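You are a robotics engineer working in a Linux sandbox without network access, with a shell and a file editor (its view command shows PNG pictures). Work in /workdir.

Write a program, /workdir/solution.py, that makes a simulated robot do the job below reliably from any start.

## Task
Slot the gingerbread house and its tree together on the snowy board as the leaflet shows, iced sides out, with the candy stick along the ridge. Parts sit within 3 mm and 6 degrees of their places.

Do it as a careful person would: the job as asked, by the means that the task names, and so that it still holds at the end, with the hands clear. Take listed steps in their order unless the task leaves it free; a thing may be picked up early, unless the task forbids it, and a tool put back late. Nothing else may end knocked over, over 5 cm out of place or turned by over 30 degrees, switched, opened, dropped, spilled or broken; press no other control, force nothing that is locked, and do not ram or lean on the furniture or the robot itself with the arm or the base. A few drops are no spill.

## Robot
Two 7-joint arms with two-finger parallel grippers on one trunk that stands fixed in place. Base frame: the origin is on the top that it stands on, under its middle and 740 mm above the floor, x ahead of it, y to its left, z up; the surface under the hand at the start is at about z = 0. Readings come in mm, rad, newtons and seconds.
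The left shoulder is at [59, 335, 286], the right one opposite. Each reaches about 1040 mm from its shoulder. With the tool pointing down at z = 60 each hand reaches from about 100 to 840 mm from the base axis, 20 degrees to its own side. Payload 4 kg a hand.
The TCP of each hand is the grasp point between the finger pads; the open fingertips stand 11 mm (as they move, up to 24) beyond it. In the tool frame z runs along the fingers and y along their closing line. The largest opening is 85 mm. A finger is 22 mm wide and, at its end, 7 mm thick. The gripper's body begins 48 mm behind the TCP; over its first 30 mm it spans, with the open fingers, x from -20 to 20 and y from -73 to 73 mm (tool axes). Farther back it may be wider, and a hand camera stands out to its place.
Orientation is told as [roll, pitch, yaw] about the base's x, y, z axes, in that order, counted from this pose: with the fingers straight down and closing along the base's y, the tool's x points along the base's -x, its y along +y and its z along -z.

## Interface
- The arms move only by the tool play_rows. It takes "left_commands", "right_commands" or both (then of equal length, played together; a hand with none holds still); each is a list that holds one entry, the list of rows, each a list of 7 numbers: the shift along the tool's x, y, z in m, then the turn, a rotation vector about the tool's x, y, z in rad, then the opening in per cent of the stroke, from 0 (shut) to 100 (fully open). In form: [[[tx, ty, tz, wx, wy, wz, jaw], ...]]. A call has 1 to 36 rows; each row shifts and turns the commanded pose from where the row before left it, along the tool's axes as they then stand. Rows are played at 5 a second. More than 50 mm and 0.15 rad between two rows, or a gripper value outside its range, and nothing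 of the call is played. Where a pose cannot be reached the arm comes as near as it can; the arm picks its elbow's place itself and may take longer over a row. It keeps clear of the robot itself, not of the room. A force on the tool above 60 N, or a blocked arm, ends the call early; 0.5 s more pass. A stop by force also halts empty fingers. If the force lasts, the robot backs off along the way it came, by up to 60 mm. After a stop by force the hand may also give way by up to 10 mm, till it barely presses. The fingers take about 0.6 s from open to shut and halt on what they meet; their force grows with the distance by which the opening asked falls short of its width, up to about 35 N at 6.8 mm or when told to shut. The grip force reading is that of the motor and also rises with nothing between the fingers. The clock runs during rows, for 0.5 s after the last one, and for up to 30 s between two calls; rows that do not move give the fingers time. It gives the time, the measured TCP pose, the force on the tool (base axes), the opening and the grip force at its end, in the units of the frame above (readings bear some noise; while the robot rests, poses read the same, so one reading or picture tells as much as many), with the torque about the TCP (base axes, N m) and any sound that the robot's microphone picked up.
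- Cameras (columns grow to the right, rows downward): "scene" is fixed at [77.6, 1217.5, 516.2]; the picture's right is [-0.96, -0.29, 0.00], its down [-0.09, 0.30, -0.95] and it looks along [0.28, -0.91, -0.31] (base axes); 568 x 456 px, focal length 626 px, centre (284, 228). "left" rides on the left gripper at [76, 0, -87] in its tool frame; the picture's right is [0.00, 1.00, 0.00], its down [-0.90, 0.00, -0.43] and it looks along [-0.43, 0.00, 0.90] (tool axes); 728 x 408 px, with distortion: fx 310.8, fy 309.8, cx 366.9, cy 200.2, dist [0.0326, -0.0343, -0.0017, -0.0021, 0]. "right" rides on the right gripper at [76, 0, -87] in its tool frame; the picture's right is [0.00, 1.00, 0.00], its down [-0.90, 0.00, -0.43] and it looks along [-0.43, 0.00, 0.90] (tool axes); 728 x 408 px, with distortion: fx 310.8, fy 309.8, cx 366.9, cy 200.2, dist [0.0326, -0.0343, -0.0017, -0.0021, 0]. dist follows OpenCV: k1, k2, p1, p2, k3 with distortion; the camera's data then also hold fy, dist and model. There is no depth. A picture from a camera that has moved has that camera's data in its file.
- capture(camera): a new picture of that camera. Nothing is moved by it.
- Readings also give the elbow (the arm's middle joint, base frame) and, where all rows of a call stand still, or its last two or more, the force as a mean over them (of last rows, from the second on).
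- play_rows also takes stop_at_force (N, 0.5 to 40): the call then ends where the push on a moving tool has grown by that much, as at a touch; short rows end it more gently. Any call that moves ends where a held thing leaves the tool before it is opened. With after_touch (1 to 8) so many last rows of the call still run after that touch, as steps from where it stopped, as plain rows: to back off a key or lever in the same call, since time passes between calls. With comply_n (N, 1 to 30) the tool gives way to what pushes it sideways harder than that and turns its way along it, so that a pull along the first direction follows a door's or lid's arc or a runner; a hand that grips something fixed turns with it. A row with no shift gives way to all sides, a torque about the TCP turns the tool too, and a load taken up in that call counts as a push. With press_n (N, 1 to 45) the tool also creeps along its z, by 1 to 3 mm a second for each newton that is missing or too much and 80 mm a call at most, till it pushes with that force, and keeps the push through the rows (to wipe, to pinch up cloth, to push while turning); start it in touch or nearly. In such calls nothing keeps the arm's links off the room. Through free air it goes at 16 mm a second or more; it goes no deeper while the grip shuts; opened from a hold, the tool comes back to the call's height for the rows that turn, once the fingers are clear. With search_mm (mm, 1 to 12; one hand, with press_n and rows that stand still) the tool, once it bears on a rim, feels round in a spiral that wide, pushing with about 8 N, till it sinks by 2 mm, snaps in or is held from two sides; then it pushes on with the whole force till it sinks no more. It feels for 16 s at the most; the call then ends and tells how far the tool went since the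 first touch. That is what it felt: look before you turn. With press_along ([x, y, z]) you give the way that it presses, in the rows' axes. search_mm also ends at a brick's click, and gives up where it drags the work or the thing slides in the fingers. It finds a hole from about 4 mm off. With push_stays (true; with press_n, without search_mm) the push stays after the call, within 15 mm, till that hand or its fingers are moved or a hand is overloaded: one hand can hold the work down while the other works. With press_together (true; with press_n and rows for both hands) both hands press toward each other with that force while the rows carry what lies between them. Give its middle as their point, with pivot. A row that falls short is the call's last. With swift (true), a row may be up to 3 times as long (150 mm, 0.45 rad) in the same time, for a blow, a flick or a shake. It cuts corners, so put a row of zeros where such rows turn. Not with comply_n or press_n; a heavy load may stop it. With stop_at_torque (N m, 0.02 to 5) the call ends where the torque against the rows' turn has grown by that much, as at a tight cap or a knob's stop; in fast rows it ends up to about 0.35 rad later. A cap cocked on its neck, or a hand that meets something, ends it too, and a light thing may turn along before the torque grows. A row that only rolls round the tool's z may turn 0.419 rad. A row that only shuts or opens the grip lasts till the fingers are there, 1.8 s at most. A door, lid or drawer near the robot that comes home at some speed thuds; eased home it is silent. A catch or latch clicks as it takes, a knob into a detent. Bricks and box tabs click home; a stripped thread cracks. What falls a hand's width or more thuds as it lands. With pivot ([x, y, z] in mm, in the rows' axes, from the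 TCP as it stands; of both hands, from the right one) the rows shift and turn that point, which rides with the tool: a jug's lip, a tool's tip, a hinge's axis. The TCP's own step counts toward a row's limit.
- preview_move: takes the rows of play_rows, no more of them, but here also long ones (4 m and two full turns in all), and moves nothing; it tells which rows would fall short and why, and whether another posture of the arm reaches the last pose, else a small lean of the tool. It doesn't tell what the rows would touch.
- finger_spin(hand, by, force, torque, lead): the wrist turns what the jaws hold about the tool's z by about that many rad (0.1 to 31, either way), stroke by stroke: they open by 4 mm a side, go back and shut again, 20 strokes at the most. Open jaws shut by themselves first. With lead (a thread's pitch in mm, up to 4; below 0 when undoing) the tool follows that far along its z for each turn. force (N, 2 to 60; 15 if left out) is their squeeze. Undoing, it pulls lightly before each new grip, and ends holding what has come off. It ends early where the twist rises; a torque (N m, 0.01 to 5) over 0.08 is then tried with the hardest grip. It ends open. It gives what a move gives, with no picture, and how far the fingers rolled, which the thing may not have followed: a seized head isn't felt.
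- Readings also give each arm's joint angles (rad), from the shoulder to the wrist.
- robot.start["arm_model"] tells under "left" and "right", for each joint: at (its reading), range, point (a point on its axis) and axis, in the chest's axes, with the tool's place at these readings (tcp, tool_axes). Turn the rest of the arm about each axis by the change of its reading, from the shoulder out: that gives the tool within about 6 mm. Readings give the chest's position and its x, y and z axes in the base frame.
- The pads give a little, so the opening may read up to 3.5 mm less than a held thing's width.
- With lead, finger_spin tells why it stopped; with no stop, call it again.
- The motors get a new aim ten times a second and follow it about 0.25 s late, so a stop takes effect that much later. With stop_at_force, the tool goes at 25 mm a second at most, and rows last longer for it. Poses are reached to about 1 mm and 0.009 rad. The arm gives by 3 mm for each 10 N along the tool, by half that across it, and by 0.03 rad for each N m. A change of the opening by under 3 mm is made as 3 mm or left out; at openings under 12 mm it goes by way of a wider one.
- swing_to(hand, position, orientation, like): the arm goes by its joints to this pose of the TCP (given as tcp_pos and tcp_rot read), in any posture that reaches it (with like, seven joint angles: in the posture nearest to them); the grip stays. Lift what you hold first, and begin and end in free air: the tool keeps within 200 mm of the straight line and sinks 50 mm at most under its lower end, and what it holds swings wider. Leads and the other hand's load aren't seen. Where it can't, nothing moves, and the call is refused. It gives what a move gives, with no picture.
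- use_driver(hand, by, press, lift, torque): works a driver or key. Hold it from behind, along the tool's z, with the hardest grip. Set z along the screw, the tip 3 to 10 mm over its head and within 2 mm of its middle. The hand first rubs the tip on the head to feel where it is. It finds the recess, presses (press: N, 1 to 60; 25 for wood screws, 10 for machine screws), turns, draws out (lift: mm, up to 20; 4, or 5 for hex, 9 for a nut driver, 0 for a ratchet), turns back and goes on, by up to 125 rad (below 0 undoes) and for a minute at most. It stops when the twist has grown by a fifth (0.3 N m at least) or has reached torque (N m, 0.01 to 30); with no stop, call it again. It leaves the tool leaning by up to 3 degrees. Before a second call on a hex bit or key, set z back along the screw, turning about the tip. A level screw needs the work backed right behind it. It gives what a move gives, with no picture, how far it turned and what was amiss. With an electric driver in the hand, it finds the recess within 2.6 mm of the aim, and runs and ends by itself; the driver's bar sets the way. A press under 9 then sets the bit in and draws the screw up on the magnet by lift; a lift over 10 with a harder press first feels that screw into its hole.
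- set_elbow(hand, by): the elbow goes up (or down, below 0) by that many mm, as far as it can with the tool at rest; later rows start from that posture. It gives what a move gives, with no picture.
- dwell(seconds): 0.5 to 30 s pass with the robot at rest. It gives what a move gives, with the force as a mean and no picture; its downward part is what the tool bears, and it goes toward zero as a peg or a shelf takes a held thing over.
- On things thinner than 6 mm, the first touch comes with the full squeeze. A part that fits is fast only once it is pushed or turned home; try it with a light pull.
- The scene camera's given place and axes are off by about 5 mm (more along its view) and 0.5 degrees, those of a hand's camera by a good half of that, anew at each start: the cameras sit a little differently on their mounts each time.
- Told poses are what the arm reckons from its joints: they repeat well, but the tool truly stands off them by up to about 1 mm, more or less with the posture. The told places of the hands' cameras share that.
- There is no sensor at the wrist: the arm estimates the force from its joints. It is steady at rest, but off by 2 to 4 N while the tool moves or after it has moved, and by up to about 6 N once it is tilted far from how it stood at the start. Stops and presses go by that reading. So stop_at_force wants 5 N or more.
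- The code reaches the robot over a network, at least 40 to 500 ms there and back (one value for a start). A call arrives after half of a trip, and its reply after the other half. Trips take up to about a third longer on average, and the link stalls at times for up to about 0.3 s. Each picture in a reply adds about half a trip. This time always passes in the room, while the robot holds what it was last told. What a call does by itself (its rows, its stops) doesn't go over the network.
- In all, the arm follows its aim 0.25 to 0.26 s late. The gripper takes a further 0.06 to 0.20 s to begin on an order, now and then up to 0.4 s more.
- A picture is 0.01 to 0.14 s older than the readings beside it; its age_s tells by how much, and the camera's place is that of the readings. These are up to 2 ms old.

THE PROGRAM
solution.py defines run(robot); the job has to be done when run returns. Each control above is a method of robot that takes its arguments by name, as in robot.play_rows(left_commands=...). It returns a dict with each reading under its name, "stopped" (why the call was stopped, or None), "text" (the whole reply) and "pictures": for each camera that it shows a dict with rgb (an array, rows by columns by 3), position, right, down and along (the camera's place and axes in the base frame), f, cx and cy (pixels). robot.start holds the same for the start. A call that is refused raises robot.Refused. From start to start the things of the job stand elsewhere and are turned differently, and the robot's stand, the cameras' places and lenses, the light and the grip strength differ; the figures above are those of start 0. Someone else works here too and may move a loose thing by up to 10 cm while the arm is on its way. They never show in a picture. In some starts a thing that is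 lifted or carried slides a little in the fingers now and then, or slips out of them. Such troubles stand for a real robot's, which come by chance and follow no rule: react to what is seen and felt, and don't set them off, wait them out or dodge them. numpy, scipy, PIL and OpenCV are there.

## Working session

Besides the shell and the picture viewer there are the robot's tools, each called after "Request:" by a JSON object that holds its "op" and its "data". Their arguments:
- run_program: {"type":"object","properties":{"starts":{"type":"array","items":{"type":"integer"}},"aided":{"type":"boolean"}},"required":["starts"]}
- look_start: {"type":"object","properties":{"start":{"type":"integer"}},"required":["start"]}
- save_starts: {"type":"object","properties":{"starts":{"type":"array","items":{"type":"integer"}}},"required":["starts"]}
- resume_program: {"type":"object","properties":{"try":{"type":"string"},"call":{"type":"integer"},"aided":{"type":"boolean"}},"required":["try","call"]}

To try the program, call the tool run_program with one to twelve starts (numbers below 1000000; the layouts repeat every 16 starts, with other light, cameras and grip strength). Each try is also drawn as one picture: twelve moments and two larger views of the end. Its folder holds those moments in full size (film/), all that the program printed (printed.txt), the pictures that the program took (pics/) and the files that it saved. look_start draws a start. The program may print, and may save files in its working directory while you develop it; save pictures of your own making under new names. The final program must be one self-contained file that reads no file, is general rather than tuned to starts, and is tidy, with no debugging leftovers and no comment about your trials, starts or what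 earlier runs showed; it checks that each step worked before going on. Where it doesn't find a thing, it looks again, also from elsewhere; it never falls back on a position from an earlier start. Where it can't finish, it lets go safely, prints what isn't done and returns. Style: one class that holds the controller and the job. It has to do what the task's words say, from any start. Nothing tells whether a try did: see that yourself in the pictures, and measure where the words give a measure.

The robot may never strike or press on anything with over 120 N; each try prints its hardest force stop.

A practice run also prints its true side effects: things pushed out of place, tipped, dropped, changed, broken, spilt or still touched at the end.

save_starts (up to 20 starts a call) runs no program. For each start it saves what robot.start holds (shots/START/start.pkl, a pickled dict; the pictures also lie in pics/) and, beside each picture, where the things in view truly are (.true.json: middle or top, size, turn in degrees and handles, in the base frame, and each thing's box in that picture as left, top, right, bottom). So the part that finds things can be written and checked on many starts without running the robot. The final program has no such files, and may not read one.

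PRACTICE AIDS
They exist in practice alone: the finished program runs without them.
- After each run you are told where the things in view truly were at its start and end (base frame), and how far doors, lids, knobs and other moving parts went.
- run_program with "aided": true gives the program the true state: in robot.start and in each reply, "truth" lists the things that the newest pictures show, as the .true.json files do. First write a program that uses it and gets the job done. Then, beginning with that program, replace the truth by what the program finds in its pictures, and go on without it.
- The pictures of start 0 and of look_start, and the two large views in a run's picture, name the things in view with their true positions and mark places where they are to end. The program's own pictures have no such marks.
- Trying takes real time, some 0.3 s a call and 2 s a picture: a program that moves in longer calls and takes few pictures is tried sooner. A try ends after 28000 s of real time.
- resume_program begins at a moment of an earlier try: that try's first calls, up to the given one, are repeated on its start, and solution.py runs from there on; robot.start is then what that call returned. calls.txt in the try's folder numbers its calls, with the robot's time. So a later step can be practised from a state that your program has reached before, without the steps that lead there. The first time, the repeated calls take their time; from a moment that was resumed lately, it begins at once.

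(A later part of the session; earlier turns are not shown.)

```bash
cd /workdir; cat src/c_vision.py src/c_search.py
```

```text
# ---------------------------------------------------------------------------------- pictures

def ramp(values, low, high):
    return np.clip((values - low) / (high - low), 0, 1)


def camera_pose(picture):
    told = shift(*picture["position"])
    told[:3, :3] = np.transpose([picture["right"], picture["down"], picture["along"]])
    return shift(*picture["position"]) @ turn(rotation_vector(told))


def make_view(picture, hand, tool, mount, opening):
    """A hand's picture with its camera's pose, maps of the colours sought, and the hand in it."""
    rgb = picture["rgb"].astype(np.float32)
    logs = np.log(cv2.GaussianBlur(rgb, (0, 0), 0.7) + 8)
    warm, yellow = logs[..., 0] - logs[..., 1], logs[..., 1] - logs[..., 2]
    light = logs[::4, ::4, 1] >= np.percentile(logs[::4, ::4, 1], 60)
    warm -= np.median(warm[::4, ::4][light])
    yellow -= np.median(yellow[::4, ::4][light])
    colours = {"brown": ramp(warm, 0.25, 0.42) * ramp(yellow - 0.2 * warm, 0.03, 0.15),
               "red": ramp(warm, 0.12, 0.4) * ramp(yellow - 0.2 * warm, 0.08, 0.0),
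               "green": ramp(-warm, 0.12, 0.35) * ramp(yellow, 0.05, 0.25),
               "blue": ramp(-warm - yellow, -0.2, 0.3)}
    balls = hand_balls(opening)
    return Record(image=cv2.GaussianBlur((rgb / 255) ** 1.5, (0, 0), 0.7), colours=colours, hand=hand,
                  tool=tool, pose=tool @ mount, balls=np.c_[apply(tool, balls[:, :3]), balls[:, 3]],
                  focal=np.array([picture["f"], picture["fy"]]), dist=np.array(picture["dist"]),
                  centre=np.array([picture["cx"], picture["cy"]]), size=np.array(rgb.shape[1::-1]))


def project(view, points):
    """The pixels of points, and which of them lie within the picture."""
    local = (points - view.pose[:3, 3]) @ view.pose[:3, :3]
    depth = np.maximum(local[..., 2], 1)
    x, y = local[..., 0] / depth, local[..., 1] / depth
    square = x * x + y * y
    k1, k2, p1, p2, k3 = view.dist
    r2 = np.minimum(square, 2.2)
    gain = 1 + r2 * (k1 + r2 * (k2 + r2 * k3)) + 2 * (p1 * y + p2 * x)
    pixels = np.stack([x * gain + p2 * r2, y * gain + p1 * r2], -1) * view.focal + view.centre
    within = (local[..., 2] > 20) & (square < 2.2) & ((pixels > 3) & (pixels < view.size - 4)).all(-1)
    return np.clip(pixels, -3000, 3000), within


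def lens(view):
    return np.array([[view.focal[0], 0, view.centre[0]], [0, view.focal[1], view.centre[1]], [0, 0, 1]])


def rays(view, pixels):
    flat = cv2.undistortPoints(pixels.astype(float)[:, None], lens(view), view.dist)[:, 0]
    return np.c_[flat, np.ones(len(flat))] @ view.pose[:3, :3].T


def sample(image, pixels):
    """The values of an image at pixels given in rows and columns."""
    return cv2.remap(image, pixels.astype(np.float32), None, cv2.INTER_LINEAR, borderMode=cv2.BORDER_REPLICATE)


def cross2(a, b):
    return a[..., 0] * b[..., 1] - a[..., 1] * b[..., 0]


def hidden(view, points, things):
    """Which points the hand or one of the things hides from the camera."""
    eye = view.pose[:3, 3]
    length, way = norm(points - eye), unit(points - eye)

    def behind(centres, radii):
        along = way @ (centres - eye).T
        return (norm(centres - eye) ** 2 - along ** 2 < radii ** 2) & (along > 0) & (along - radii < length[:, None])

    result = behind(view.balls[:, :3], view.balls[:, 3]).any(1)
    for thing in things:
        for solid in SHAPES[thing.kind]:
            if solid.role != "body":
                continue
            middle = solid.hull.mean(0)
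            near = ~result & behind(apply(thing.pose, middle[None]), norm(solid.hull - middle).max(keepdims=True))[:, 0]
            if not near.any():
                continue
            local = inverse(thing.pose @ solid.frame)
            start = apply(local, points[near])
            span = apply(local, eye) - start
            faces = (np.array([-solid.half, solid.half]) - start[:, 2:]) / (span[:, 2:] + 1e-9)
            enter, leave = np.maximum(faces.min(1), 0), np.minimum(faces.max(1), 1)
            rel = solid.corners - start[:, None, :2]
            across = cross2(span[:, None], solid.sides) + 1e-9
            along_ray, along_side = cross2(rel, solid.sides) / across, cross2(rel, span[:, None]) / across
            cuts = (along_side >= 0) & (along_side < 1) & (along_ray > enter[:, None])
            result[near] = (enter < leave) & ((cuts.sum(1) % 2 == 1) | (cuts & (along_ray < leave[:, None])).any(1))
    return result


def visible_edges(view, thing, others):
    """A thing's edge points that show in a view: point, tangent, way out, and what kind of edge.

    The kind is 1 for an outline, with the thing's colour inside; -1 for a mark, with that colour
    outside; 0 for an edge with that colour on both sides, or of a piece without one colour.
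    """
    eye = apply(inverse(thing.pose), view.pose[:3, 3])
    found = []
    for solid in SHAPES[thing.kind]:
        edges = solid.edges
        sight = unit(eye - edges[:, 0])
        facing = (edges[:, 2:] * sight[:, None]).sum(-1)
        if solid.role == "mark":
            out, kind, shows = edges[:, 3], -np.ones(len(edges)), facing[:, 0] > 0.25
        else:
            out, crease = edges[:, 2] + edges[:, 3], facing.min(1) > 0
            sharp = (edges[:, 2] * edges[:, 3]).sum(1) < 0.8
            kind = 1.0 * (~crease & (solid.colour is not None))
            shows = np.where(crease, sharp & (facing.min(1) > 0.12), facing.max(1) > 0)
        shows &= abs((edges[:, 1] * sight).sum(1)) < 0.95
        found.append(np.c_[edges[:, 0], edges[:, 1], unit(out), kind][shows])
    found = np.vstack(found)
    found = found[project(view, apply(thing.pose, found[:, :3]))[1]]
    found = found[~hidden(view, apply(thing.pose, found[:, :3] + 0.5 * found[:, 6:9]), [thing] + others)]
    beside = apply(thing.pose, found[:, :3] + 2 * found[:, 6:9])
    alike = [other for other in others if COLOURS[other.kind] == COLOURS[thing.kind] != "red"]
    if alike:
        found[hidden(view, beside + 200 * unit(beside - view.pose[:3, 3]), alike) & (found[:, 9] > 0), 9] = 0
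    return found


def edge_profiles(view, thing, edges, reach):
    """Looks across each edge, so many pixels to either side, for where the picture has it.

    Gives the places and strengths of the best candidates, the edges' points, and by how many
    pixels an edge moves when its point does.
    """
    points = apply(thing.pose, edges[:, :3])
    pixels = project(view, points)[0]
    slopes = project(view, points[:, None] + 0.1 * np.eye(3))[0] * 10 - pixels[:, None] * 10
    tangent, out = (np.einsum("ni,nij->nj", edges[:, k:k + 3] @ thing.pose[:3, :3].T, slopes) for k in (3, 6))
    normal = unit(tangent[:, ::-1] * [1, -1])
    normal *= np.where((normal * out).sum(1) < 0, -1, 1)[:, None]
    steps = np.arange(-reach - 7, reach + 8)
    line = pixels[:, None] + normal[:, None] * steps[:, None]
    profile = sample(view.image, line)
    colour = sample(view.colours[COLOURS[thing.kind]], line)
    change = norm(profile[:, 7:-5] - profile[:, 5:-7])
    before, here, after = change[:, :-2], change[:, 1:-1], change[:, 2:]
    peak = (here >= before) & (here > after)
    place = steps[7:-7] + np.clip((before - after) / (2 * (before + after - 2 * here) - 1e-6), -0.5, 0.5)
    count = 2 * reach + 1
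    inner, outer = (np.mean([colour[:, 7 + side * k:7 + side * k + count] for k in (2, 2, 3, 5, 7)], 0)
                    for side in (-1, 1))
    kind = edges[:, 9:]
    own, other = np.where(kind < 0, outer, inner), np.where(kind < 0, inner, outer)
    likely = np.where(kind == 0, 0.3 * ramp(own + other, -0.5, 1), np.maximum(own * (1 - 0.8 * other), 0.2 if thing.kind == "candy" else 0.04))
    strength = peak * likely * ramp(here / (norm(profile[:, 7:-7]) ** 0.7 + 0.02), 0.03, 0.3)
    best = np.argsort(-strength, 1)[:, :4]
    pull = np.einsum("nij,nj->ni", slopes, normal)
    return np.take_along_axis(place, best, 1), np.take_along_axis(strength, best, 1), points, pull


def leverage(frame, points, pull):
    """How edges at these points move in the picture as they are shifted and turned in a frame."""
    local = pull @ frame[:3, :3]
    return np.c_[local, np.cross(apply(inverse(frame), points), local)]


def fit(views, group, spread, others=(), reaches=(12, 5, 3), mounts=None):
    """Moves a group of things as one till their edges lie on those seen.

    They move by about the spread, in the axes of the first.  Blur lets a colour grow or shrink by
    part of a pixel, which is fitted along; so are the mounts of the cameras, if they are given.
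    The first thing is left with the count of the outline points that show, and with the support:
    the share of them that the pictures have.
    """
    stiffness = np.array([np.r_[spread, 0.6]] + [[3, 3, 4, 0.006, 0.006, 0.006, 1]] * 2).ravel() ** -2.0
    gone, first = np.zeros((3, 7)), group[0]
    scene = list(group) + [other for other in others if all(other is not thing for thing in group)]
    first.shown, first.support = 0, 0.0
    for reach in reaches:
        blocks = []
        for thing in group:
            for view in views:
                edges = visible_edges(view, thing, [other for other in scene if other is not thing])
                if len(edges):
                    place, strength, points, pull = edge_profiles(view, thing, edges, reach)
                    slope = np.zeros((len(edges), 3, 7))
                    slope[:, 0] = np.c_[leverage(first.pose, points, pull), edges[:, 9]]
                    if mounts:
                        slope[:, 1 + HANDS.index(view.hand), :6] = -leverage(view.pose, points, pull)
                    blocks.append((place - edges[:, 9:] * gone[0, 6], strength,
                                   slope.reshape(len(edges), -1), edges[:, 9] != 0))
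        if not blocks:
            return
        place, strength, slope, outline = map(np.concatenate, zip(*blocks))
        step = np.zeros(len(stiffness))
        for width in np.geomspace(reach / 2, max(0.7, reach / 8), 8):
            miss = place - (slope @ step)[:, None]
            belief = strength * np.exp(-0.5 * (miss / width) ** 2)
            weight = strength * belief / (belief.sum(1, keepdims=True) + 0.1) / (1 + width)
            normal = slope.T @ (slope * weight.sum(1)[:, None]) + np.diag(stiffness)
            step += np.linalg.solve(normal, slope.T @ (weight * miss).sum(1) - stiffness * (gone.ravel() + step))
        gone += step.reshape(gone.shape)
        found = (ramp(strength, 0.05, 0.15) * (abs(place - (slope @ step)[:, None]) < 1.3)).max(1)
        first.shown, first.support = outline.sum(), found[outline].sum() / max(outline.sum(), 1)
        move, *nudges = [offset(row[:6]) for row in step.reshape(gone.shape)]
        carry(group, first.pose @ move)
        if mounts:
            for hand, nudge in zip(HANDS, nudges):
                mounts[hand] = mounts[hand] @ nudge
            for view in views:
                view.pose = view.tool @ mounts[view.hand]


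def carry(group, pose):
    """Gives the first of a group this pose, and takes the others along."""
    move = pose @ inverse(group[0].pose)
    for thing in group:
        thing.pose = move @ thing.pose


# ---------------------------------------------------------------------------------- finding things

def make_probes(kind, count=36):
    """Points on a thing that show its colour, and as many just beside it."""
    solid = SHAPES[kind][0]
    if kind == "candy":
        along = np.linspace(-52, 52, count)
        beside = np.c_[along, np.resize([11, -11], count), 0 * along]
        beside[::4] = np.outer(np.resize([63, -63, 68, -68], len(beside[::4])), X)
        return np.vstack([np.outer(along, X), beside])
    random = np.random.default_rng(0)
    flat = random.uniform(solid.corners.min(0) - 20, solid.corners.max(0) + 20, (6000, 2))
    depth = -outline_distance(solid, flat)
    on, beside = (depth > 2.5) & (depth < 16), (depth < -4) & (depth > -9)
    if kind == "board":
        on, beside = abs(depth - 4) < 2, abs(abs(depth - 2) - 18) < 2
    flat = np.vstack([flat[on][:count], flat[beside][:count]])
    return apply(solid.frame, np.c_[flat, np.full(len(flat), solid.half * (kind == "board"))])


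PROBES = {kind: make_probes(kind) for kind in SHAPES}
MIDDLE = {kind: (hull.min(0) + hull.max(0)) / 2 for kind, hull in HULLS.items()}


def chart(view, kind, known):
    """A view without distortion: its projection, and a map of where the colour of a kind shows.

    The map has a second layer that tells where neither the hand nor a known thing is.
    """
    colour = view.colours[COLOURS[kind]]
    if kind in ("wall", "gable", "roof"):
        colour = np.maximum(colour, cv2.erode(view.colours["red"], np.ones((5, 5))))
    if kind == "candy":
        colour = ramp(colour, 0.05, 0.45)
    size = {"candy": 9, "roof": 13}.get(kind, 5)
    colour = cv2.morphologyEx(colour, cv2.MORPH_CLOSE, cv2.getStructuringElement(cv2.MORPH_ELLIPSE, (size, size)))
    free = np.ones(colour.shape, np.uint8)
    for thing in sorted(known, key=lambda thing: thing.kind != "board"):
        for solid in SHAPES[thing.kind]:
            pixels, within = project(view, apply(thing.pose, solid.hull))
            if within.any() and (solid.role == "body" or thing.kind == "board"):
                cv2.fillConvexPoly(free, cv2.convexHull(pixels.round().astype(np.int32)), int(solid.role == "mark"))
    for ball, pixel in zip(view.balls, project(view, view.balls[:, :3])[0]):
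        depth = (ball[:3] - view.pose[:3, 3]) @ view.pose[:3, 2]
        if depth > 2.5 * ball[3]:
            cv2.circle(free, pixel.astype(int).tolist(), int(1.2 * ball[3] * view.focal[0] / depth), 0, -1)
    layers = cv2.GaussianBlur(np.dstack([colour * free, free]).astype(np.float32), (0, 0), 1.2)
    matrix = lens(view)
    return Record(projection=(matrix @ inverse(view.pose)[:3]).astype(np.float32),
                  layers=cv2.undistort(layers, matrix, view.dist), view=view, seeds=np.argwhere(colour * free > 0.7))


def contrast(charts, kind, poses):
    """How much better than nothing a thing at each of these poses explains the charts."""
    probes = np.c_[PROBES[kind], np.ones(len(PROBES[kind]))].astype(np.float32).T
    half, poses = probes.shape[1] // 2, poses.astype(np.float32)
    total = np.zeros(len(poses))
    for own in charts:
        image = ((own.projection @ poses).reshape(-1, 4) @ probes).reshape(len(poses), 3, -1)
        depth = np.where(image[:, 2] > 20, image[:, 2], np.float32(1e-3))
        values = cv2.remap(own.layers, image[:, 0] / depth, image[:, 1] / depth, cv2.INTER_NEAREST)
        on, beside = values[:, :half].mean(1), values[:, half:].mean(1)
        total += on[:, 0] - 0.35 * on[:, 1] - beside[:, 0]
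    return total


def settle(kind, turns, ground):
    """The height of a thing's middle when it rests, so turned, on that ground."""
    return ground - (turns[:, 2] @ (HULLS[kind] - MIDDLE[kind]).T).min(1)


def mismatch(kind, pose, other):
    """How far the corners of a shape at one pose lie from those at another, whichever way round."""
    corners = apply(pose, HULLS[kind])
    return min(norm(corners - apply(other @ turn(Z * angle), HULLS[kind])).max() for angle in (0, np.pi))


def guesses(kind, views, known, fallen):
    """The likeliest poses of a thing: as it comes, or fallen and lying in any way."""
    random = np.random.default_rng(len(views))
    charts = [chart(view, kind, known) for view in views]
    seeded = [own for own in charts if len(own.seeds) > 15]
    if not seeded:
        return []
    each = (12000 if fallen else 6000) // len(seeded)
    eyes = np.repeat([own.view.pose[:3, 3] for own in seeded], each, 0)
    sights = np.vstack([rays(own.view, own.seeds[random.integers(len(own.seeds), size=each), ::-1]) for own in seeded])
    total = len(eyes)
    tilts = np.zeros((total, 3))
    if fallen and kind != "board":
        flat = np.pi / 2 * (np.array([1, -1]) + (kind not in PLATES))
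        tilts[:, 0] = random.choice(flat, total)
        tilts[::2, :2] = random.uniform(-np.pi, np.pi, (total, 2))[::2] * [1, 0.5]
    turns = Rotation.from_euler("yxz", np.c_[tilts[:, [1, 0]], random.uniform(-np.pi, np.pi, total)]).as_matrix()
    ground = 0 if kind == "board" else random.uniform(0, SNOW, total) if fallen else TRAY + 12 * (kind == "candy")
    height = settle(kind, turns, ground)
    arm = np.einsum("nij,nj->ni", turns, PROBES[kind][random.integers(len(PROBES[kind]) // 2, size=total)] - MIDDLE[kind])
    middles = eyes + sights * ((height + arm[:, 2] - eyes[:, 2]) / np.minimum(sights[:, 2], -0.05))[:, None] - arm
    freedom = np.array([1, 1, 0.7, 1, 1, 1] if fallen else [1, 1, 0, 0, 0, 1]) * [1, 1, 1, 0.018, 0.018, 0.018]

    def as_poses():
        poses = np.tile(np.eye(4), (len(turns), 1, 1))
        poses[:, :3, :3], poses[:, :3, 3] = turns, middles - turns @ MIDDLE[kind]
        return poses

    def scores():
        sunk = np.maximum(settle(kind, turns, -2) - middles[:, 2], 0)
        far = norm(np.maximum(abs(middles - WORKSPACE[0]) - WORKSPACE[1], 0))
        return contrast(charts, kind, as_poses()) - 0.05 * (sunk + far)

    score, brood = scores(), 20
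    for keep, stride in [(160, 8), (120, 6), (80, 5), (60, 4), (40, 3), (30, 2), (25, 2), (20, 1.5), (20, 1)]:
        order = np.argsort(-score)
        cells = np.c_[middles[order] // 14, abs(turns[order, :2, 0]) // 0.35, turns[order, 2, 1:] // 0.5]
        chosen = order[np.sort(np.unique(cells, axis=0, return_index=True)[1])[:keep * (1 + fallen)]]
        turns, middles = np.repeat(turns[chosen], brood, 0), np.repeat(middles[chosen], brood, 0)
        steps = random.normal(size=(len(turns), 6)) * freedom * stride
        steps[::brood] = 0
        turns, middles = Rotation.from_rotvec(steps[:, 3:]).as_matrix() @ turns, middles + steps[:, :3]
        score = scores().reshape(-1, brood)
        best = score.argmax(1) + brood * np.arange(len(score))
        turns, middles, score = turns[best], middles[best], score.max(1)
    kept = []
    for index in np.argsort(-score):
        pose = as_poses()[index]
        if score[index] > max(0.15, 0.3 * score.max()) and all(mismatch(kind, pose, other) > 8 for other in kept):
            kept.append(pose)
    return kept[:8 if fallen else 4]


WORKSPACE = np.array([(480, 0, 70), (470, 620, 70)])     # its middle, and half of its size


def shade(views, thing, others, points, colour):
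    """The mean of a colour at points of a thing, wherever they show, and how many did."""
    values = []
    for view in views:
        places = apply(thing.pose, points)
        pixels, within = project(view, places)
        shows = within & ~hidden(view, places, [thing] + others)
        values += sample(view.colours[colour], pixels[None])[0][shows].tolist()
    return sum(values) / max(len(values), 1), len(values)


def read_stripes(views, candy, others):
    """Shifts the candy stick along itself to the middle of its stripes; tells how plain they are."""
    along = np.arange(-75, 75.1, 0.5)
    red, seen, plain = np.zeros(len(along)), np.zeros(len(along)), 0.0
    for view in views:
        eye = apply(inverse(candy.pose), view.pose[:3, 3])
        angles = np.arctan2(eye[2], eye[1]) + np.linspace(-1.1, 1.1, 9)
        ring = 5 * np.c_[0 * angles, np.cos(angles), np.sin(angles)]
        points = apply(candy.pose, along[:, None, None] * X + ring)
        pixels, within = project(view, points)
        shows = within[:, 4] & ~hidden(view, points[:, 4], others)
        values = sample(view.colours["red"], pixels)
        red += shows * (values.max(1) - 0.45) / norm(eye) ** 2
        seen += shows / norm(eye) ** 2
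        shows &= abs(along) < 50
        if shows.sum() > 60:
            wave = values[shows, 4] - values[shows, 4].mean()
            plain = max(plain, abs(np.mean(wave * np.exp(2j * np.pi * along[shows] / STRIPE))) / (wave.std() + 0.03))
    window = np.r_[-np.ones(12), np.ones(215), -np.ones(12)]
    match = np.correlate(red / np.maximum(seen, 1e-12), window, "valid")
    best = np.flatnonzero(match > match.max() - 0.4).mean()
    candy.pose = candy.pose @ shift((best - (len(match) - 1) / 2) / 2)
    return plain


def measure(views, thing, spread, others, reaches=(12, 5, 3)):
    """Fits one thing to the views, and tells whether they show it there."""
    others = [other for other in others if other is not thing]
    fit(views, [thing], spread, others, reaches)
    if thing.kind == "candy":
        thing.support *= ramp(read_stripes(views, thing, others), 0.2, 0.45)
        thing.pose = thing.pose @ turn(X * np.arctan2(-thing.pose[2, 1], thing.pose[2, 2]))
    return is_seen(thing)


RAILS = np.array([(x + side, y, SNOW + 8) for x in (-81, 9) for side in (-8, 8) for y in range(-24, 25, 6)])
PANES = {"wall": [(x + dx, z) for x in (-17, 17) for dx in (-4, 4) for z in (26, 38)],
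         "gable": [(x, z) for x in (-4, 4) for z in (22, 32, 66, 74)]}
ON_TABLE = [8, 8, 0.01, 1e-4, 1e-4, 0.05]
NEAR_TABLE = [8, 8, 3, 0.01, 0.01, 0.08]
AS_IT_CAME = [8, 8, 0.03, 0.01, 0.002, 0.08]
ANY_WAY = [8, 8, 8, 0.1, 0.1, 0.1]


def right_way_round(views, thing, others):
    """Turns the board round if its rails say so, or a plate if its icing does; False if unclear."""
    ways = [Record(kind=thing.kind, pose=thing.pose @ turn(Z * angle)) for angle in (0, np.pi)]
    if thing.kind == "board":
        votes = [shade(views, way, others, RAILS, "blue")[0] * 10 for way in ways]
    elif thing.kind in PANES:
        panes = np.array([(x, -THICK / 2 - 0.6, z) for x, z in PANES[thing.kind]])
        facing = [[view for view in views if unit(apply(inverse(way.pose), view.pose[:3, 3]))[1] < -0.25] for way in ways]
        votes = [(0.55 - brown) * min(count / 4, 2) for brown, count in
                 (shade(own, way, others, panes, "brown") for own, way in zip(facing, ways))]
    else:
        return True
    thing.pose = ways[np.argmax(votes)].pose
    return abs(votes[0] - votes[1]) > 0.3


def middle_of(thing):
    return apply(thing.pose, MIDDLE[thing.kind])


def find(kinds, views, known, fallen=False):
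    """Things of these kinds (one for each entry) that the views show beside the known things."""
    wanted, found = list(kinds), []
    while wanted:
        scene, before = known + found, len(found)
        spread = ANY_WAY if fallen else NEAR_TABLE if wanted == ["board"] else AS_IT_CAME
        candidates = [Record(kind=kind, pose=pose, place=None, spread=spread, facing_known=False)
                      for kind in dict.fromkeys(wanted) for pose in guesses(kind, views, scene, fallen)]
        for thing in candidates:
            measure(views, thing, spread, scene, (8, 4))
        for thing in sorted(candidates, key=lambda thing: -thing.support):
            if thing.kind in wanted and is_seen(thing):
                charts = [chart(view, thing.kind, known + found) for view in views]
                if contrast(charts, thing.kind, thing.pose[None]) > 0.15:
                    wanted.remove(thing.kind)
                    found.append(thing)
        if len(found) == before:
            break
    return found


def is_seen(thing):
    return thing.shown >= 30 and thing.support >= {"candy": 0.4, "roof": 0.45}.get(thing.kind, 0.55)
```

```bash
cd /workdir; cat src/e_class.py
```

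```text
# ---------------------------------------------------------------------------------- the job

PARKED = {"left": (330, 560, OVER_ALL), "right": (330, -560, OVER_ALL)}
STATIONS = [(300, 0, 15), (520, 0, 5), (500, 100, 20), (330, 150, 15), (330, -150, 15), (500, -150, 10)]
GRIP_HEIGHT = {"wall": 52, "gable": 94, "short tree": 56, "tall tree": 90.5}     # of the TCP
OPENING = {"roof": 46.0, "candy": 28.0, **dict.fromkeys(PLATES, 30.0)}
WIDTH = {"roof": 21.4, "candy": 9.0, **dict.fromkeys(PLATES, THICK)}     # in the fingers
SQUEEZES = [(0.8, 2.0), (0.9, 2.0), (0.95, 1.6), (1.0, 1.2), (1.3, 1.2), (2.0, 1.2)]    # mm, and N that will do
CONTACTS = {"wall": (8,), "gable": (60, 30), "short tree": (8,), "tall tree": (64, 32),
            "roof": (12,), "candy": (4,)}    # how far short of home a part may first catch
RESTS_ON = {"gable": ("wall", 40), "roof": ("gable", 0), "candy": ("gable", -5), "tall tree": ("short tree", 40)}
COMES_AFTER = {"gable": "wall", "roof": "gable", "candy": "roof", "tall tree": "short tree"}
BETWEEN_STOPS = ("wall", "short tree", "tall tree")
IN_HAND = {"roof": [2, 1, 4, 0.03, 0.08, 0.02], "candy": [0.5, 0.5, 2, 0.01, 0.02, 0.02],
           **dict.fromkeys(PLATES, [0.8, 0.5, 3, 0.01, 0.015, 0.01])}
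IN_PLACE = [1.5, 1.5, 0.7, 0.03, 0.03, 0.02]
NEAR_PLACE = [3, 3, 2, 0.05, 0.03, 0.03]


def standard_grips(kind):
    """Ways to hold a part: the tool's pose in the part's frame, and a cost for being awkward."""
    grips = []
    for heading in (0, np.pi):
        for lean in (0, -20 * DEG, 20 * DEG):
            if kind == "roof":
                holds = [(skew, 15 + 7 * abs(lean), TIP - 6, abs(skew) * 5) for skew in (0, -25 * DEG, 25 * DEG)]
            elif kind == "candy":
                holds = [(0, 5 * abs(lean), TIP - under, cost) for under, cost in [(5.5, 0), (3, 20), (1, 60)]]
            else:
                holds = [(0, GRIP_HEIGHT[kind] - 12 + 10 * abs(lean), 12, 0)]
            for skew, point, depth, cost in holds:
                grip = shift(z=point) @ turn(Z * (heading + skew)) @ DOWN @ turn(Y * lean) @ shift(z=-depth)
                grips.append((grip, cost + abs(lean) * (8 if kind == "roof" else 40)))
    return grips


class HouseBuilder:
    def __init__(self, robot):
        self.robot = robot
        self.now = robot.start
        self.arms = {hand: make_arm(robot.start, hand) for hand in HANDS}
        self.aim = {hand: self.tool(hand) for hand in HANDS}
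        self.jaw = dict.fromkeys(HANDS, 100.0)
        self.told_mounts = {hand: inverse(self.tool(hand)) @ camera_pose(robot.start["pictures"][hand])
                            for hand in HANDS}
        self.mounts = dict(self.told_mounts)
        self.calibrated = set()
        self.parked = set()
        self.board = None
        self.parts = []
        self.held = None
        self.upset = set()
        self.failures = dict.fromkeys(PLACES, 0)

    # ------------------------------------------------------------------------------ moving

    def tool(self, hand):
        rolled = turn(Rotation.from_euler("xyz", self.now[hand + "_tcp_rot"]).as_rotvec())
        return shift(*self.now[hand + "_tcp_pos"]) @ rolled @ DOWN

    def joints(self, hand):
        return np.array(self.now[hand + "_joint angles"])

    def rows(self, hand, steps):
        """Rows from the hand's aim through steps of (pose, opening or None, longest shift)."""
        rows = []
        for goal, opening, stride in steps:
            if opening is not None:
                self.jaw[hand] = min(100.0, opening / 0.85)
            start, whole = self.aim[hand], difference(self.aim[hand], goal)
            count = int(np.ceil(max(norm(whole[:3]) / stride, norm(whole[3:]) / ROW_TURN, 0.5)))
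            for k in range(1, count + 1):
                pose = start @ offset(whole * k / count)
                row = difference(self.aim[hand], pose) * np.repeat([0.001, 1], 3)
                rows.append((np.round(row, 7).tolist() + [self.jaw[hand]], pose))
                self.aim[hand] = pose
        return rows

    def play(self, steps, **options):
        """Plays the steps of one or both hands, and tells whether they ran to their end."""
        rows = {hand: self.rows(hand, steps[hand]) for hand in steps}
        length = max(map(len, rows.values()))
        for hand, own in rows.items():
            own += [([0.0] * 6 + [self.jaw[hand]], self.aim[hand])] * (length - len(own))
        for first in range(0, length, 36):
            commands = {hand + "_commands": [[row for row, _ in own[first:first + 36]]]
                        for hand, own in rows.items()}
            self.now = self.robot.play_rows(**commands, **options)
            if self.now["stopped"]:
                for hand in rows:
                    self.aim[hand] = self.tool(hand)
                return False
        arrived = True
        for hand in rows:
            miss = difference(self.aim[hand], self.tool(hand))
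            near = norm(miss[:3]) < 4 and norm(miss[3:]) < 0.03
            if not (options and near):
                self.aim[hand] = self.aim[hand] @ offset(miss * (0.25 if near else 1))
            arrived &= near
        return arrived

    def ceiling(self, hand, poses):
        """The greatest height at which the arm still reaches each of these tool poses."""
        shoulder = self.arms[hand].shoulder
        wrist = poses[..., :3, 3] - WRIST * poses[..., :3, 2] - shoulder
        return poses[..., 2, 3] - wrist[..., 2] + np.sqrt(np.maximum(REACH ** 2 - norm(wrist[..., :2]) ** 2, 0))

    def strain(self, hand, joints, points, poses):
        """A cost for each posture: for joints near their ends, a low arm and the robot in the way."""
        arm = self.arms[hand]
        margin = np.minimum(joints - arm.limits[:, 0], arm.limits[:, 1] - joints)
        cost = (np.maximum(1 - margin / 0.3, 0) ** 2 * [10, 10, 10, 25, 10, 20, 6]).sum(1)
        cost += 8 * np.maximum(1 - abs(joints[:, 5]) / 0.3, 0)
        links = np.stack([points[:, 2], points[:, 3], (points[:, 3] + points[:, 5]) / 2], 1)
        cost += np.maximum(345 - points[:, 2, 2], 0) + np.maximum(345 - points[:, 3, 2], 0)
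        balls = np.array([(0, 0, -10, 30), (82, 0, -101, 26), (0, 0, -90, 60), (0, 0, -170, 60), (0, 0, -290, 52)])
        centres = np.concatenate([balls[:, :3] @ poses[:, :3, :3].transpose(0, 2, 1)
                                  + poses[:, None, :3, 3], links], 1)
        radii = np.r_[balls[:, 3], 48, 48, 48]
        other = HANDS[1 - HANDS.index(hand)]
        foot = self.arms[other].shoulder * [1, 1, 0]
        rods = [(0 * Z, 100 * Z, 50), (100 * Z, np.array([-190, 0, 850]), 20),
                (foot, foot + 700 * Z, 55), (np.array(PARKED[other]), np.array(PARKED[other]) + WRIST * Z, 90)]
        gap = np.min([segment_distance(centres, a, b) - radii - r for a, b, r in rods], (0, 2))
        own = segment_distance(centres[:, :5], arm.shoulder * [1, 1, 0], arm.shoulder) - radii[:5] - 52
        return cost + (np.maximum(35 - np.minimum(gap, own.min(1)), 0) / 5) ** 2

    def rehearse(self, hand, paths, counts):
        """Costs (about seconds) of many paths of tool coordinates, so many steps to each leg."""
        joints = np.tile(self.joints(hand), (len(paths), 1))
        cost = np.zeros(len(paths))
        for leg, count in enumerate(counts):
            start, span = paths[:, leg], paths[:, leg + 1] - paths[:, leg]
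            cost += np.maximum(norm(span[:, :3]) / ROW_SHIFT, norm(span[:, 3:]) / ROW_TURN) / 5
            worst = np.zeros(len(paths))
            for k in range(1, count + 1):
                goals = tool_poses(start + span * k / count)
                joints, miss, points = follow(self.arms[hand], joints, goals, 4 if k == count else 2)
                worst = np.maximum(worst, self.strain(hand, joints, points, goals))
            cost += worst + 5000 * np.maximum(miss - 0.005, 0)
        return cost

    @staticmethod
    def windings(start, goal):
        """The goal's coordinates, for turning there from the start one way round or the other."""
        angles = wrap(goal[5] - start[5]) + np.array([0, -2 * np.pi, 2 * np.pi])
        return [np.r_[goal[:5], start[5] + angle] for angle in angles if abs(angle) < 7]

    def easiest(self, hand, tours):
        """Of several tours through as many tool poses, the one that is easiest on the arm."""
        paths, owners = [], []
        for tour in tours:
            own = [[tool_coordinates(self.aim[hand])]]
            for pose in tour:
                own = [path + [end] for path in own for end in self.windings(path[-1], tool_coordinates(pose))]
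            paths += own
            owners += [tour] * len(own)
        return owners[np.argmin(self.rehearse(hand, np.array(paths), [6] * len(tours[0])))]

    def things(self):
        return [thing for thing in [self.board] + self.parts if thing and thing is not self.held]

    def clear_heights(self, hand, poses):
        """For each tool pose, the height at which the hand and its load pass over what is there."""
        balls = hand_balls(self.jaw[hand] * 0.85)
        if self.held:
            rim = apply(self.held.in_hand, SHAPES[self.held.kind][0].edges[::4, 0])
            balls = np.vstack([balls, np.c_[rim, np.zeros(len(rim))]])
        reach = balls[:, :3] @ poses[:, :3, :3].transpose(0, 2, 1)
        spots = reach[..., :2] + poses[:, None, :2, 3]
        ground = np.full(spots.shape[:2], 24.0)
        for thing in self.things():
            hull = apply(thing.pose, HULLS[thing.kind])
            middle, size, angle = cv2.minAreaRect(hull[:, :2].astype(np.float32))
            local = abs((spots - middle) @ turn(Z * angle * DEG)[:2, :2]) - np.array(size) / 2
            over = norm(np.maximum(local, 0)) < balls[:, 3] + 22
            ground[over] = np.maximum(ground[over], hull[:, 2].max())
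        return (ground + balls[:, 3] - reach[..., 2]).max(1) + 14

    def route(self, hand, goal, start=None, height=0.0):
        """Steps that take the hand to a pose, over all that stands between."""
        first = tool_coordinates(self.aim[hand] if start is None else start)
        ends = self.windings(first, tool_coordinates(goal))
        last = ends[np.argmin(self.rehearse(hand, np.array([[first, end] for end in ends]), [10]))]
        span = last - first
        count = int(max(norm(span[:2]) / ROW_SHIFT, norm(span[3:]) / ROW_TURN)) + 1
        fine = tool_poses(first + span * np.linspace(0, 1, 3 * count + 1)[:, None])
        need = np.maximum(self.clear_heights(hand, fine), np.minimum(height, self.ceiling(hand, fine)))
        need = np.maximum(need, np.minimum(fine[:, 2, 3], self.ceiling(hand, fine)))
        need = np.minimum(np.maximum.accumulate(need), np.maximum.accumulate(need[::-1])[::-1])
        need = np.maximum(need, np.maximum(np.r_[need[1:], 0], np.r_[0, need[:-1]]) - 8)
        poses = [at_height(pose, z) for pose, z in zip(fine[::3], need[::3])]
        if need[0] < first[2] + 10:
            poses = poses[1:]
        if need[-1] < last[2] + 10:
            poses = poses[:-1]
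        return [(pose, None, ROW_SHIFT + 1.5) for pose in poses + [goal]]

    def travel(self, hand, goal, opening=None, before=(), height=0.0):
        """Moves through free air, after some first steps; tells whether the hand got there."""
        if hand in self.parked:
            self.parked.discard(hand)
            height = OVER_ALL
        steps = self.route(hand, goal, before[-1][0] if before else None, height)
        steps[0] = (steps[0][0], opening, steps[0][2])
        if self.play({hand: list(before) + steps}):
            return True
        return not self.now["stopped"] and self.play({hand: [(goal, None, ROW_SHIFT)]})

    def parking(self, hand):
        """The steps to the hand's place of rest, where it keeps its heading relative to the arm."""
        shoulder, here = self.arms[hand].shoulder, tool_coordinates(self.aim[hand])
        bearings = [np.arctan2(*(np.array(spot[:2]) - shoulder[:2])[::-1]) for spot in (here, PARKED[hand])]
        heading = here[5] + wrap(bearings[1] - bearings[0])
        return self.route(hand, tool_poses(np.r_[PARKED[hand], 0, 0, heading]), height=OVER_ALL)

    def make_way_for(self, hand):
        other = HANDS[1 - HANDS.index(hand)]
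        if other not in self.parked:
            self.play({other: self.parking(other)})
            self.parked.add(other)

    def unwind(self, hand, goal):
        """Swings an arm that would reach a pose badly, high up, into an easy posture over it."""
        arm, here = self.arms[hand], tool_coordinates(self.aim[hand])
        direct = np.array([[here, self.windings(here, tool_coordinates(goal))[0]]])
        joints = self.joints(hand)
        if self.rehearse(hand, direct, [10])[0] < 14 and (joints[1] > 0 or abs(joints[0]) < 1.5):
            return
        top = min(OVER_ALL + 60, self.ceiling(hand, self.aim[hand]))
        self.play({hand: [(at_height(self.aim[hand], max(top, here[2])), None, ROW_SHIFT)]})
        goal = at_height(goal, OVER_ALL + 60)
        seeds = np.array([(base, 0.3, 0, 1.6, 0, 1.3, roll) for base in (-2, -1, 0, 1, 2) for roll in (-2, 0, 2)])
        goals = np.tile(goal, (len(seeds), 1, 1))
        joints, miss, points = follow(arm, seeds, goals, 30)
        cost = self.strain(hand, joints, points, goals) + 5000 * miss + 10 * abs(joints[:, 2])
        try:
            self.now = self.robot.swing_to(
                hand=hand, position=goal[:3, 3].tolist(),
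                orientation=Rotation.from_matrix((goal @ DOWN)[:3, :3]).as_euler("xyz").tolist(),
                like=np.clip(joints[np.argmin(cost)], *arm.limits.T).tolist())
        except self.robot.Refused:
            return
        self.aim[hand] = self.tool(hand)

    # ------------------------------------------------------------------------------ planning

    def hand_gap(self, pose, opening, part):
        """The least distance of the hand, at this pose, from the table and all things but one."""
        balls = hand_balls(opening)
        centres = apply(pose, balls[:, :3])
        gaps = [distance_to(SHAPES[thing.kind][:2], thing.pose, centres) for thing in self.things()
                if thing is not part and norm(thing.pose[:3, 3] - pose[:3, 3]) < 300]
        return (np.min(gaps + [centres[:, 2]], 0) - balls[:, 3]).min()

    def open_places(self, kind):
        taken = [part.place for part in self.parts if part.kind == kind]
        return [index for index in range(len(PLACES[kind])) if index not in taken]

    def choose(self, kind):
        """The easiest way to take a loose part of this kind to a place, minding the part after it."""
        loose = [part for part in self.parts if part.kind == kind and part.place is None and part.facing_known]
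        places, plans = self.open_places(kind), []
        for hand in HANDS:
            here, own, paths = tool_coordinates(self.aim[hand]), [], []
            for part in loose:
                for grip, awkward in standard_grips(kind):
                    pick = part.pose @ grip
                    if self.ceiling(hand, pick) <= pick[2, 3]:
                        continue
                    for place in places:
                        for way in EITHER_WAY[kind]:
                            put = self.board.pose @ PLACES[kind][place] @ way @ grip
                            if self.ceiling(hand, put) <= put[2, 3]:
                                continue
                            cost = awkward + 6 * (hand in self.parked) + 5 * (kind == "roof" and put[2, 0] < 0)
                            for there in self.windings(here, tool_coordinates(pick)):
                                for home in self.windings(there, tool_coordinates(put)):
                                    up = [np.r_[spot[:2], spot[2] + 100, spot[3:]] for spot in (there, home)]
                                    paths.append([here, up[0], there, up[0], up[1], home])
                                    own.append(Record(hand=hand, part=part, grip=grip, place=place, way=way,
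                                                      pick=pick, put=put, cost=cost))
            if own:
                for plan, cost in zip(own, self.rehearse(hand, np.array(paths), [6, 1, 1, 6, 1])):
                    plan.cost += cost
            plans += own
        best = {}
        for plan in sorted(plans, key=lambda plan: plan.cost):
            key = (id(plan.part), plan.place)
            if key not in best and plan.cost < 400 and min(
                    self.hand_gap(pose, OPENING[kind], plan.part) for pose in (plan.pick, plan.put)) > -1.5:
                best[key] = plan

        def with_next(plan):
            rest = [other.cost for other in best.values()
                    if other.part is not plan.part and other.place != plan.place]
            return plan.cost + 0.95 * min(rest, default=500)

        return min(best.values(), key=with_next, default=None)
```

```bash
cd /workdir; cat src/f_job.py
```

```text
    # ------------------------------------------------------------------------------ looking

    def wait(self, seconds=0.5):
        self.now = self.robot.dwell(seconds=seconds)

    def look(self, *hands):
        """New views from these hands, once they are at rest."""
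        self.wait()
        return [make_view(self.robot.capture(camera=hand)["pictures"][hand], hand, self.tool(hand),
                          self.mounts[hand], self.now[hand + "_opening"]) for hand in hands]

    def placed(self, kind=None):
        return [part for part in self.parts if part.place is not None and kind in (None, part.kind)]

    def follow_board(self, views, calibrate=False):
        """Updates the pose of the board with all that stands on it; if asked, the cameras' mounts too."""
        load, mounts = [self.held] * bool(self.held), dict(self.mounts)
        group = [Record(**vars(thing)) for thing in [self.board] + self.placed()]
        whole = group[0]
        fit(views, group, ON_TABLE, load, (8, 4, 3))
        for other in find(["board"], views, load) if whole.support < 0.65 else []:
            if other.support > whole.support:
                flipped = other.pose[:3, 0] @ whole.pose[:3, 0] < 0
                carry(group, on_table(other.pose) @ turn(Z * np.pi * flipped))
                fit(views, group, ON_TABLE, load, (8, 4, 3))
        alone = Record(**vars(whole))
        if calibrate:
            fit(views, [alone], ON_TABLE, group[1:] + load, (10, 5, 3, 3), mounts)
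        else:
            fit(views, [alone], np.divide(ON_TABLE, 4), group[1:] + load, (4, 3))
        if is_seen(alone) and alone.shown > 80:
            whole, self.mounts = alone, mounts
        if is_seen(whole):
            carry([self.board] + self.placed(), on_table(whole.pose))
            self.board.support = whole.support
        for view in views:
            view.pose = view.tool @ self.mounts[view.hand]
        return is_seen(whole)

    def besides(self, part):
        return [other for other in self.things() if other is not part]

    def take_stock(self, views, thorough=False):
        """Checks what is known against the views and seeks the rest; tells whether all is known."""
        if self.board is None:
            for board in find(["board"], views, []):
                board.pose = on_table(board.pose)
                if right_way_round(views, board, []):
                    self.board = board
        if self.board is None:
            return False
        self.follow_board(views, calibrate=not self.calibrated)
        for part in sorted(self.parts, key=lambda part: -list(PLACES).index(part.kind)):
            if part.place is None or part.kind not in [COMES_AFTER.get(other.kind) for other in self.placed()]:
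                self.recheck(views, part)
        self.parts += find([kind for kind in self.missing() if kind not in self.upset], views, self.things())
        if self.upset or thorough:
            self.parts += find(self.missing(), views, self.things(), fallen=True)
        for part in self.parts:
            part.facing_known = part.facing_known or right_way_round(views, part, self.besides(part))
        self.upset &= set(self.missing())
        return not self.missing() and all(part.facing_known for part in self.parts)

    def recheck(self, views, part):
        """Measures a known part again: one off its place counts as loose, one that is gone is forgotten."""
        if part.place is not None and self.sits(views, part):
            return
        probe = Record(**vars(part))
        if measure(views, probe, part.spread, self.besides(part)):
            part.pose = probe.pose
            if part.place is not None and not self.is_home(part, part.place, 1 + (self.failures[part.kind] > 1)):
                part.place = None
        elif probe.shown > 60 and (part.place is None or probe.support < 0.35):
            self.forget(part, upset=part.spread is not AS_IT_CAME)

    def sits(self, views, part):
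        """Whether the views plainly show a part well within its place."""
        probe = Record(**vars(part))
        measure(views, probe, IN_PLACE, self.besides(part), (6, 3, 3))
        if probe.shown < 30 or probe.support < 0.6 or not self.is_home(probe, part.place, slack=0.8):
            return False
        part.pose, part.support = probe.pose, probe.support
        return True

    def forget(self, part, upset):
        self.parts = [other for other in self.parts if other is not part]
        if upset:
            self.upset.add(part.kind)

    def missing(self):
        return [kind for kind in PLACES
                for _ in PLACES[kind][sum(part.kind == kind for part in self.parts):]]

    def survey(self):
        """Looks over the table, from as many stations as it takes to know where everything is."""
        views = []
        for count, (x, y, lean) in enumerate(STATIONS, 1):
            steps = {}
            for hand in sorted(HANDS, key=lambda hand: hand in self.parked):
                spot = shift(x, y + (200 if hand == "left" else -200), OVER_ALL)
                poses = [[spot @ turn(Z * heading) @ turn(Y * lean * DEG) @ DOWN] for heading in (0, -0.4, 0.4)]
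                goal = self.easiest(hand, poses)[0]
                if count == 1:
                    self.unwind(hand, goal)
                steps[hand] = self.route(hand, goal, height=OVER_ALL)
                steps[hand][-1] = (goal, 85.0, ROW_SHIFT + 1.5)
                if self.parked and hand not in self.parked:
                    self.play({hand: steps.pop(hand)})
            self.play(steps)
            self.parked.clear()
            views += self.look(*HANDS)
            if count > 1 and self.take_stock(views, thorough=count > 3):
                return

    def look_round(self, hand, spot):
        """Views of a spot of the table from three sides."""
        tours = [[tool_poses(np.r_[spot[:2], z, 0, 0, first + sense * k * 80 * DEG])
                  for k, z in enumerate((195, 240, 195))]
                 for first in np.arange(8) * np.pi / 4 for sense in (1, -1)]
        views = []
        for pose in self.easiest(hand, tours):
            self.travel(hand, pose, 85.0)
            views += self.look(hand)
        return views

    def calibrate(self, hand):
        """Learns from the board how the hand's camera sits."""
        if hand not in self.calibrated:
            self.mounts[hand] = self.told_mounts[hand]
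            views = self.look_round(hand, self.board.pose[:, 3])
            if self.follow_board(views, calibrate=True) and (self.placed() or right_way_round(views, self.board, [])):
                self.calibrated.add(hand)
        return hand in self.calibrated

    # ------------------------------------------------------------------------------ taking

    def hover(self, hand, pose, height):
        """The pose backed off along the fingers to that height, or as far as the arm reaches."""
        backs = np.linspace(max(height - pose[2, 3], 0) / max(-pose[2, 2], 0.6), 0, 20)
        poses = np.array([pose @ shift(z=-back) for back in backs])
        return poses[np.argmax(self.ceiling(hand, poses) > poses[:, 2, 3])]

    def close_in(self, hand, part, grip, opening):
        """Comes down over a part, and measures it from several sides on the way."""
        high = self.hover(hand, part.pose @ grip, 195)
        sides = [shift(*high[:3, 3]) @ turn(Z * angle) @ shift(*-high[:3, 3]) @ high for angle in (-0.9, 0.9)]
        tours = [[side] for side in sides] if part.spread is AS_IT_CAME else [sides, sides[::-1]]
        views, probe, others = [], Record(**vars(part)), self.besides(part)
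        for pose in self.easiest(hand, [tour + [high] for tour in tours])[:-1]:
            self.travel(hand, pose, opening)
            views += self.look(hand)
        if not measure(views, probe, part.spread, others) or norm(middle_of(probe) - middle_of(part)) > 14:
            return False
        part.pose = probe.pose
        top = apply(part.pose, HULLS[part.kind])[:, 2].max()
        self.travel(hand, self.hover(hand, part.pose @ grip, max(top + TIP + 14, 85)))
        last = self.look(hand)
        if not measure(views + last, part, part.spread, others, (6, 3, 3)):
            return False
        probe.pose = part.pose
        fit(last, [probe], [0.01] * 3 + [1e-4] * 3, others, (3,))
        return probe.shown < 30 or probe.support > 0.35

    def squeeze(self, hand, width):
        """Shuts the fingers a little farther each time till they feel a part: a hard grip dents it."""
        here = self.aim[hand]
        for under, enough in SQUEEZES:
            self.play({hand: [(here, width + 4, 5), (here, width - under, 5), (here, None, 5)]})
            if self.now[hand + "_opening"] > width + 1 or self.now[hand + "_grip_force"] < enough:
                self.wait()
            if self.now[hand + "_grip_force"] >= enough:
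                return self.now[hand + "_opening"] < width + 2.5
        return False

    def holds(self, hand):
        return self.now[hand + "_grip_force"] > 0.9

    def let_go(self, hand, opening):
        """Opens the fingers where they are, and draws them back."""
        here, self.held = self.aim[hand], None
        self.play({hand: [(here, opening, 5), (here, None, 5)]})
        for _ in range(4):
            if self.now[hand + "_opening"] > opening - 3:
                break
            self.wait()
        self.play({hand: [(here @ shift(z=-30), None, 15), (shift(z=20) @ here @ shift(z=-45), None, 30)]})

    def take(self, plan):
        hand, part = plan.hand, plan.part
        if not self.close_in(hand, part, plan.grip, OPENING[part.kind]):
            return False
        pick = part.pose @ plan.grip
        self.play({hand: [(pick, None, 5)]}, stop_at_force=8)
        if norm(difference(pick, self.tool(hand))[:3]) > 4 or not self.squeeze(hand, WIDTH[part.kind]):
            self.let_go(hand, OPENING[part.kind])
            return False
        part.in_hand = inverse(self.tool(hand)) @ part.pose
        part.in_hand[1, 3] -= apply(part.in_hand, apply(plan.grip, 15 * Z))[1]
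        part.as_taken, self.held = part.in_hand, part
        return True

    # ------------------------------------------------------------------------------ putting

    def look_at_load(self, hand):
        """New views, with the held part measured in them; none if the part is gone."""
        part, views = self.held, self.look(hand)
        tool, tries = self.tool(hand), []
        for slide in (0,) if part.kind in PLATES else (0, 4, 8):
            tries.append(Record(kind=part.kind, pose=shift(z=-slide) @ tool @ part.as_taken))
            fit(views, tries[-1:], IN_HAND[part.kind])
            tries[-1].support -= slide / 200
        best = max(tries, key=lambda one: one.support)
        part.support = best.support
        if best.support > 0.3:
            part.in_hand = inverse(tool) @ best.pose
        part.pose = tool @ part.in_hand
        return views if best.support > 0.6 or self.holds(hand) else []

    def nominal(self, kind, place):
        return self.board.pose @ PLACES[kind][place]

    def home(self, plan):
        """Where the part is to go: its place, shifted to suit the parts that it slots onto."""
        home = self.nominal(plan.part.kind, plan.place) @ plan.way
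        kind, height = RESTS_ON.get(plan.part.kind, ("", 0))
        joints, moves = [], []
        for support in self.placed(kind):
            nominal = self.nominal(kind, support.place)
            local = apply(inverse(nominal) @ home, height * Z) * [1, 0, 1]
            joints.append(apply(nominal, local))
            moves.append((apply(support.pose, local) - joints[-1]) * [1, 1, 0])
        if not joints:
            return home
        middle, span = np.mean(joints, 0), joints[-1] - joints[0]
        angle = cross2(span, moves[-1] - moves[0]) / (span @ span + 1)
        return shift(*middle + np.mean(moves, 0)) @ turn(Z * angle) @ shift(*-middle) @ home

    def is_home(self, part, place, slack=1.0):
        """Whether a part sits within 3 mm and 6 degrees of a place."""
        for way in EITHER_WAY[part.kind]:
            miss = difference(self.nominal(part.kind, place) @ way @ shift(*MIDDLE[part.kind]),
                              part.pose @ shift(*MIDDLE[part.kind]))
            angle = norm(miss[4:]) if part.kind == "candy" else norm(miss[3:])
            if part.kind in PLATES:              # one end that rides on a stop tips it only a little
                angle = max(angle, 3 * abs(miss[4]))
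            if norm(miss[:3]) < 3 * slack and angle < 6 * DEG * slack:
                return True
        return False

    def bring(self, plan):
        """Carries the held part to just short of its place, watching it and the board."""
        hand, part = plan.hand, plan.part
        lift = [(shift(*part.pose[:3, 2] * 22) @ self.aim[hand], None, 11)]
        top = max([apply(other.pose, HULLS[other.kind])[:, 2].max() for other in self.placed()], default=0)
        for over in (True, False):
            goal = self.home(plan) @ shift(z=CONTACTS[part.kind][0] + 13)
            if over:
                goal = shift(z=max(top + 14 - apply(goal, HULLS[part.kind])[:, 2].min(), 25)) @ goal
            self.travel(hand, goal @ inverse(part.in_hand), before=lift * over)
            seen = [] if self.now["stopped"] else self.look_at_load(hand)
            if not seen or not self.follow_board(seen):
                return False
        for support in self.placed(RESTS_ON.get(part.kind, ("",))[0]):
            fit(seen, [support], IN_PLACE, self.things() + [part], (4, 3))
        return True

    def slot_in(self, plan):
        """Slides the held part home, slowly where it may catch, and stops when it meets a push."""
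        hand, part = plan.hand, plan.part
        contacts, home, end = CONTACTS[part.kind], self.home(plan), -2.0
        if part.kind == "candy":                 # the fingertips under it would meet the roofs
            end = max(-apply(inverse(part.in_hand), np.array([(-11, 0, TIP), (11, 0, TIP)]))[:, 2].min() - 1, 0)

        def at(short, aside=0.0):
            return home @ shift(aside, 0, short) @ inverse(part.in_hand)

        steps = [(at(contacts[0] + 10), None, 5)] * 2
        for contact in contacts:
            steps += [(at(contact + 3), None, 5), (at(max(contact - 3, end)), None, 3)]
        if part.kind in BETWEEN_STOPS:           # a shuffle lets an end drop off a stop that it lands on
            steps += [(at(5), None, 5)] + [(at(4 - k, 1.4 * (-1) ** k), None, 1.6) for k in range(4)]
        steps += [(at(3), None, 5)] * (part.kind in ("gable", "roof")) + [(at(end), None, 2)]
        self.play({hand: steps}, stop_at_force=7)
        views = self.look_at_load(hand)
        if not views or not self.follow_board(views):
            return False
        miss = difference(self.home(plan), part.pose)
        return norm(miss[:2]) < 5 and miss[2] < {"roof": 3, "candy": end + 4}.get(part.kind, 7)

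    def put(self, plan):
        """Brings the held part to its place and lets it go there; a part that is lost is sought again."""
        hand, part = plan.hand, plan.part
        for _ in range(4):
            if self.bring(plan) and self.slot_in(plan):
                break
            if not self.holds(hand):
                self.held = None
                self.forget(part, upset=True)
                return False
        self.let_go(hand, OPENING[part.kind])
        part.place, part.spread = plan.place, NEAR_PLACE
        part.pose = self.nominal(part.kind, plan.place) @ (plan.way if part.kind == "roof" else np.eye(4))
        return self.check(hand, part)

    def check(self, hand, part):
        """Looks at a part just placed from the side, and from all round unless it plainly sits."""
        middle = middle_of(part)
        heading = np.arctan2(part.pose[1, 0], part.pose[0, 0])
        sides = [[tool_poses(np.r_[middle[:2], 175, 0, 0, heading + angle]) @ shift(50 * (part.kind in PLATES))]
                 for angle in (-1.3, 1.3, np.pi - 1.3, np.pi + 1.3)]
        self.travel(hand, self.easiest(hand, sides)[0], 60.0)
        views = self.look(hand)
        if not (self.follow_board(views) and self.sits(views, part)):
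            self.take_stock(self.look_round(hand, middle))
        return any(other is part for other in self.placed())

    # ------------------------------------------------------------------------------ the whole

    def next_plan(self):
        for kind in PLACES:
            ready = kind not in COMES_AFTER or not self.open_places(COMES_AFTER[kind])
            plan = ready and self.open_places(kind) and self.failures[kind] < 4 and self.choose(kind)
            if plan:
                return plan
        return None

    def undone(self):
        return [kind for kind in PLACES for _ in self.open_places(kind)]

    def build(self):
        self.survey()
        for _ in range(2):
            hand = None
            while self.board and (plan := self.next_plan()):
                hand = plan.hand
                self.make_way_for(hand)
                if not (self.calibrate(hand) and self.take(plan) and self.put(plan)):
                    self.failures[plan.part.kind] += 1
                    if not self.take_stock(self.look_round(hand, self.aim[hand][:, 3])):
                        self.survey()
            if hand and not self.undone():
                self.take_stock(self.look_round(hand, self.board.pose[:, 3]))
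            if not self.undone():
                break
            self.survey()
        for hand in HANDS:
            self.make_way_for(hand)
        print("Not in place: " + ", ".join(self.undone()) if self.undone() else "The house and its tree are built.")


def run(robot):
    HouseBuilder(robot).build()
```

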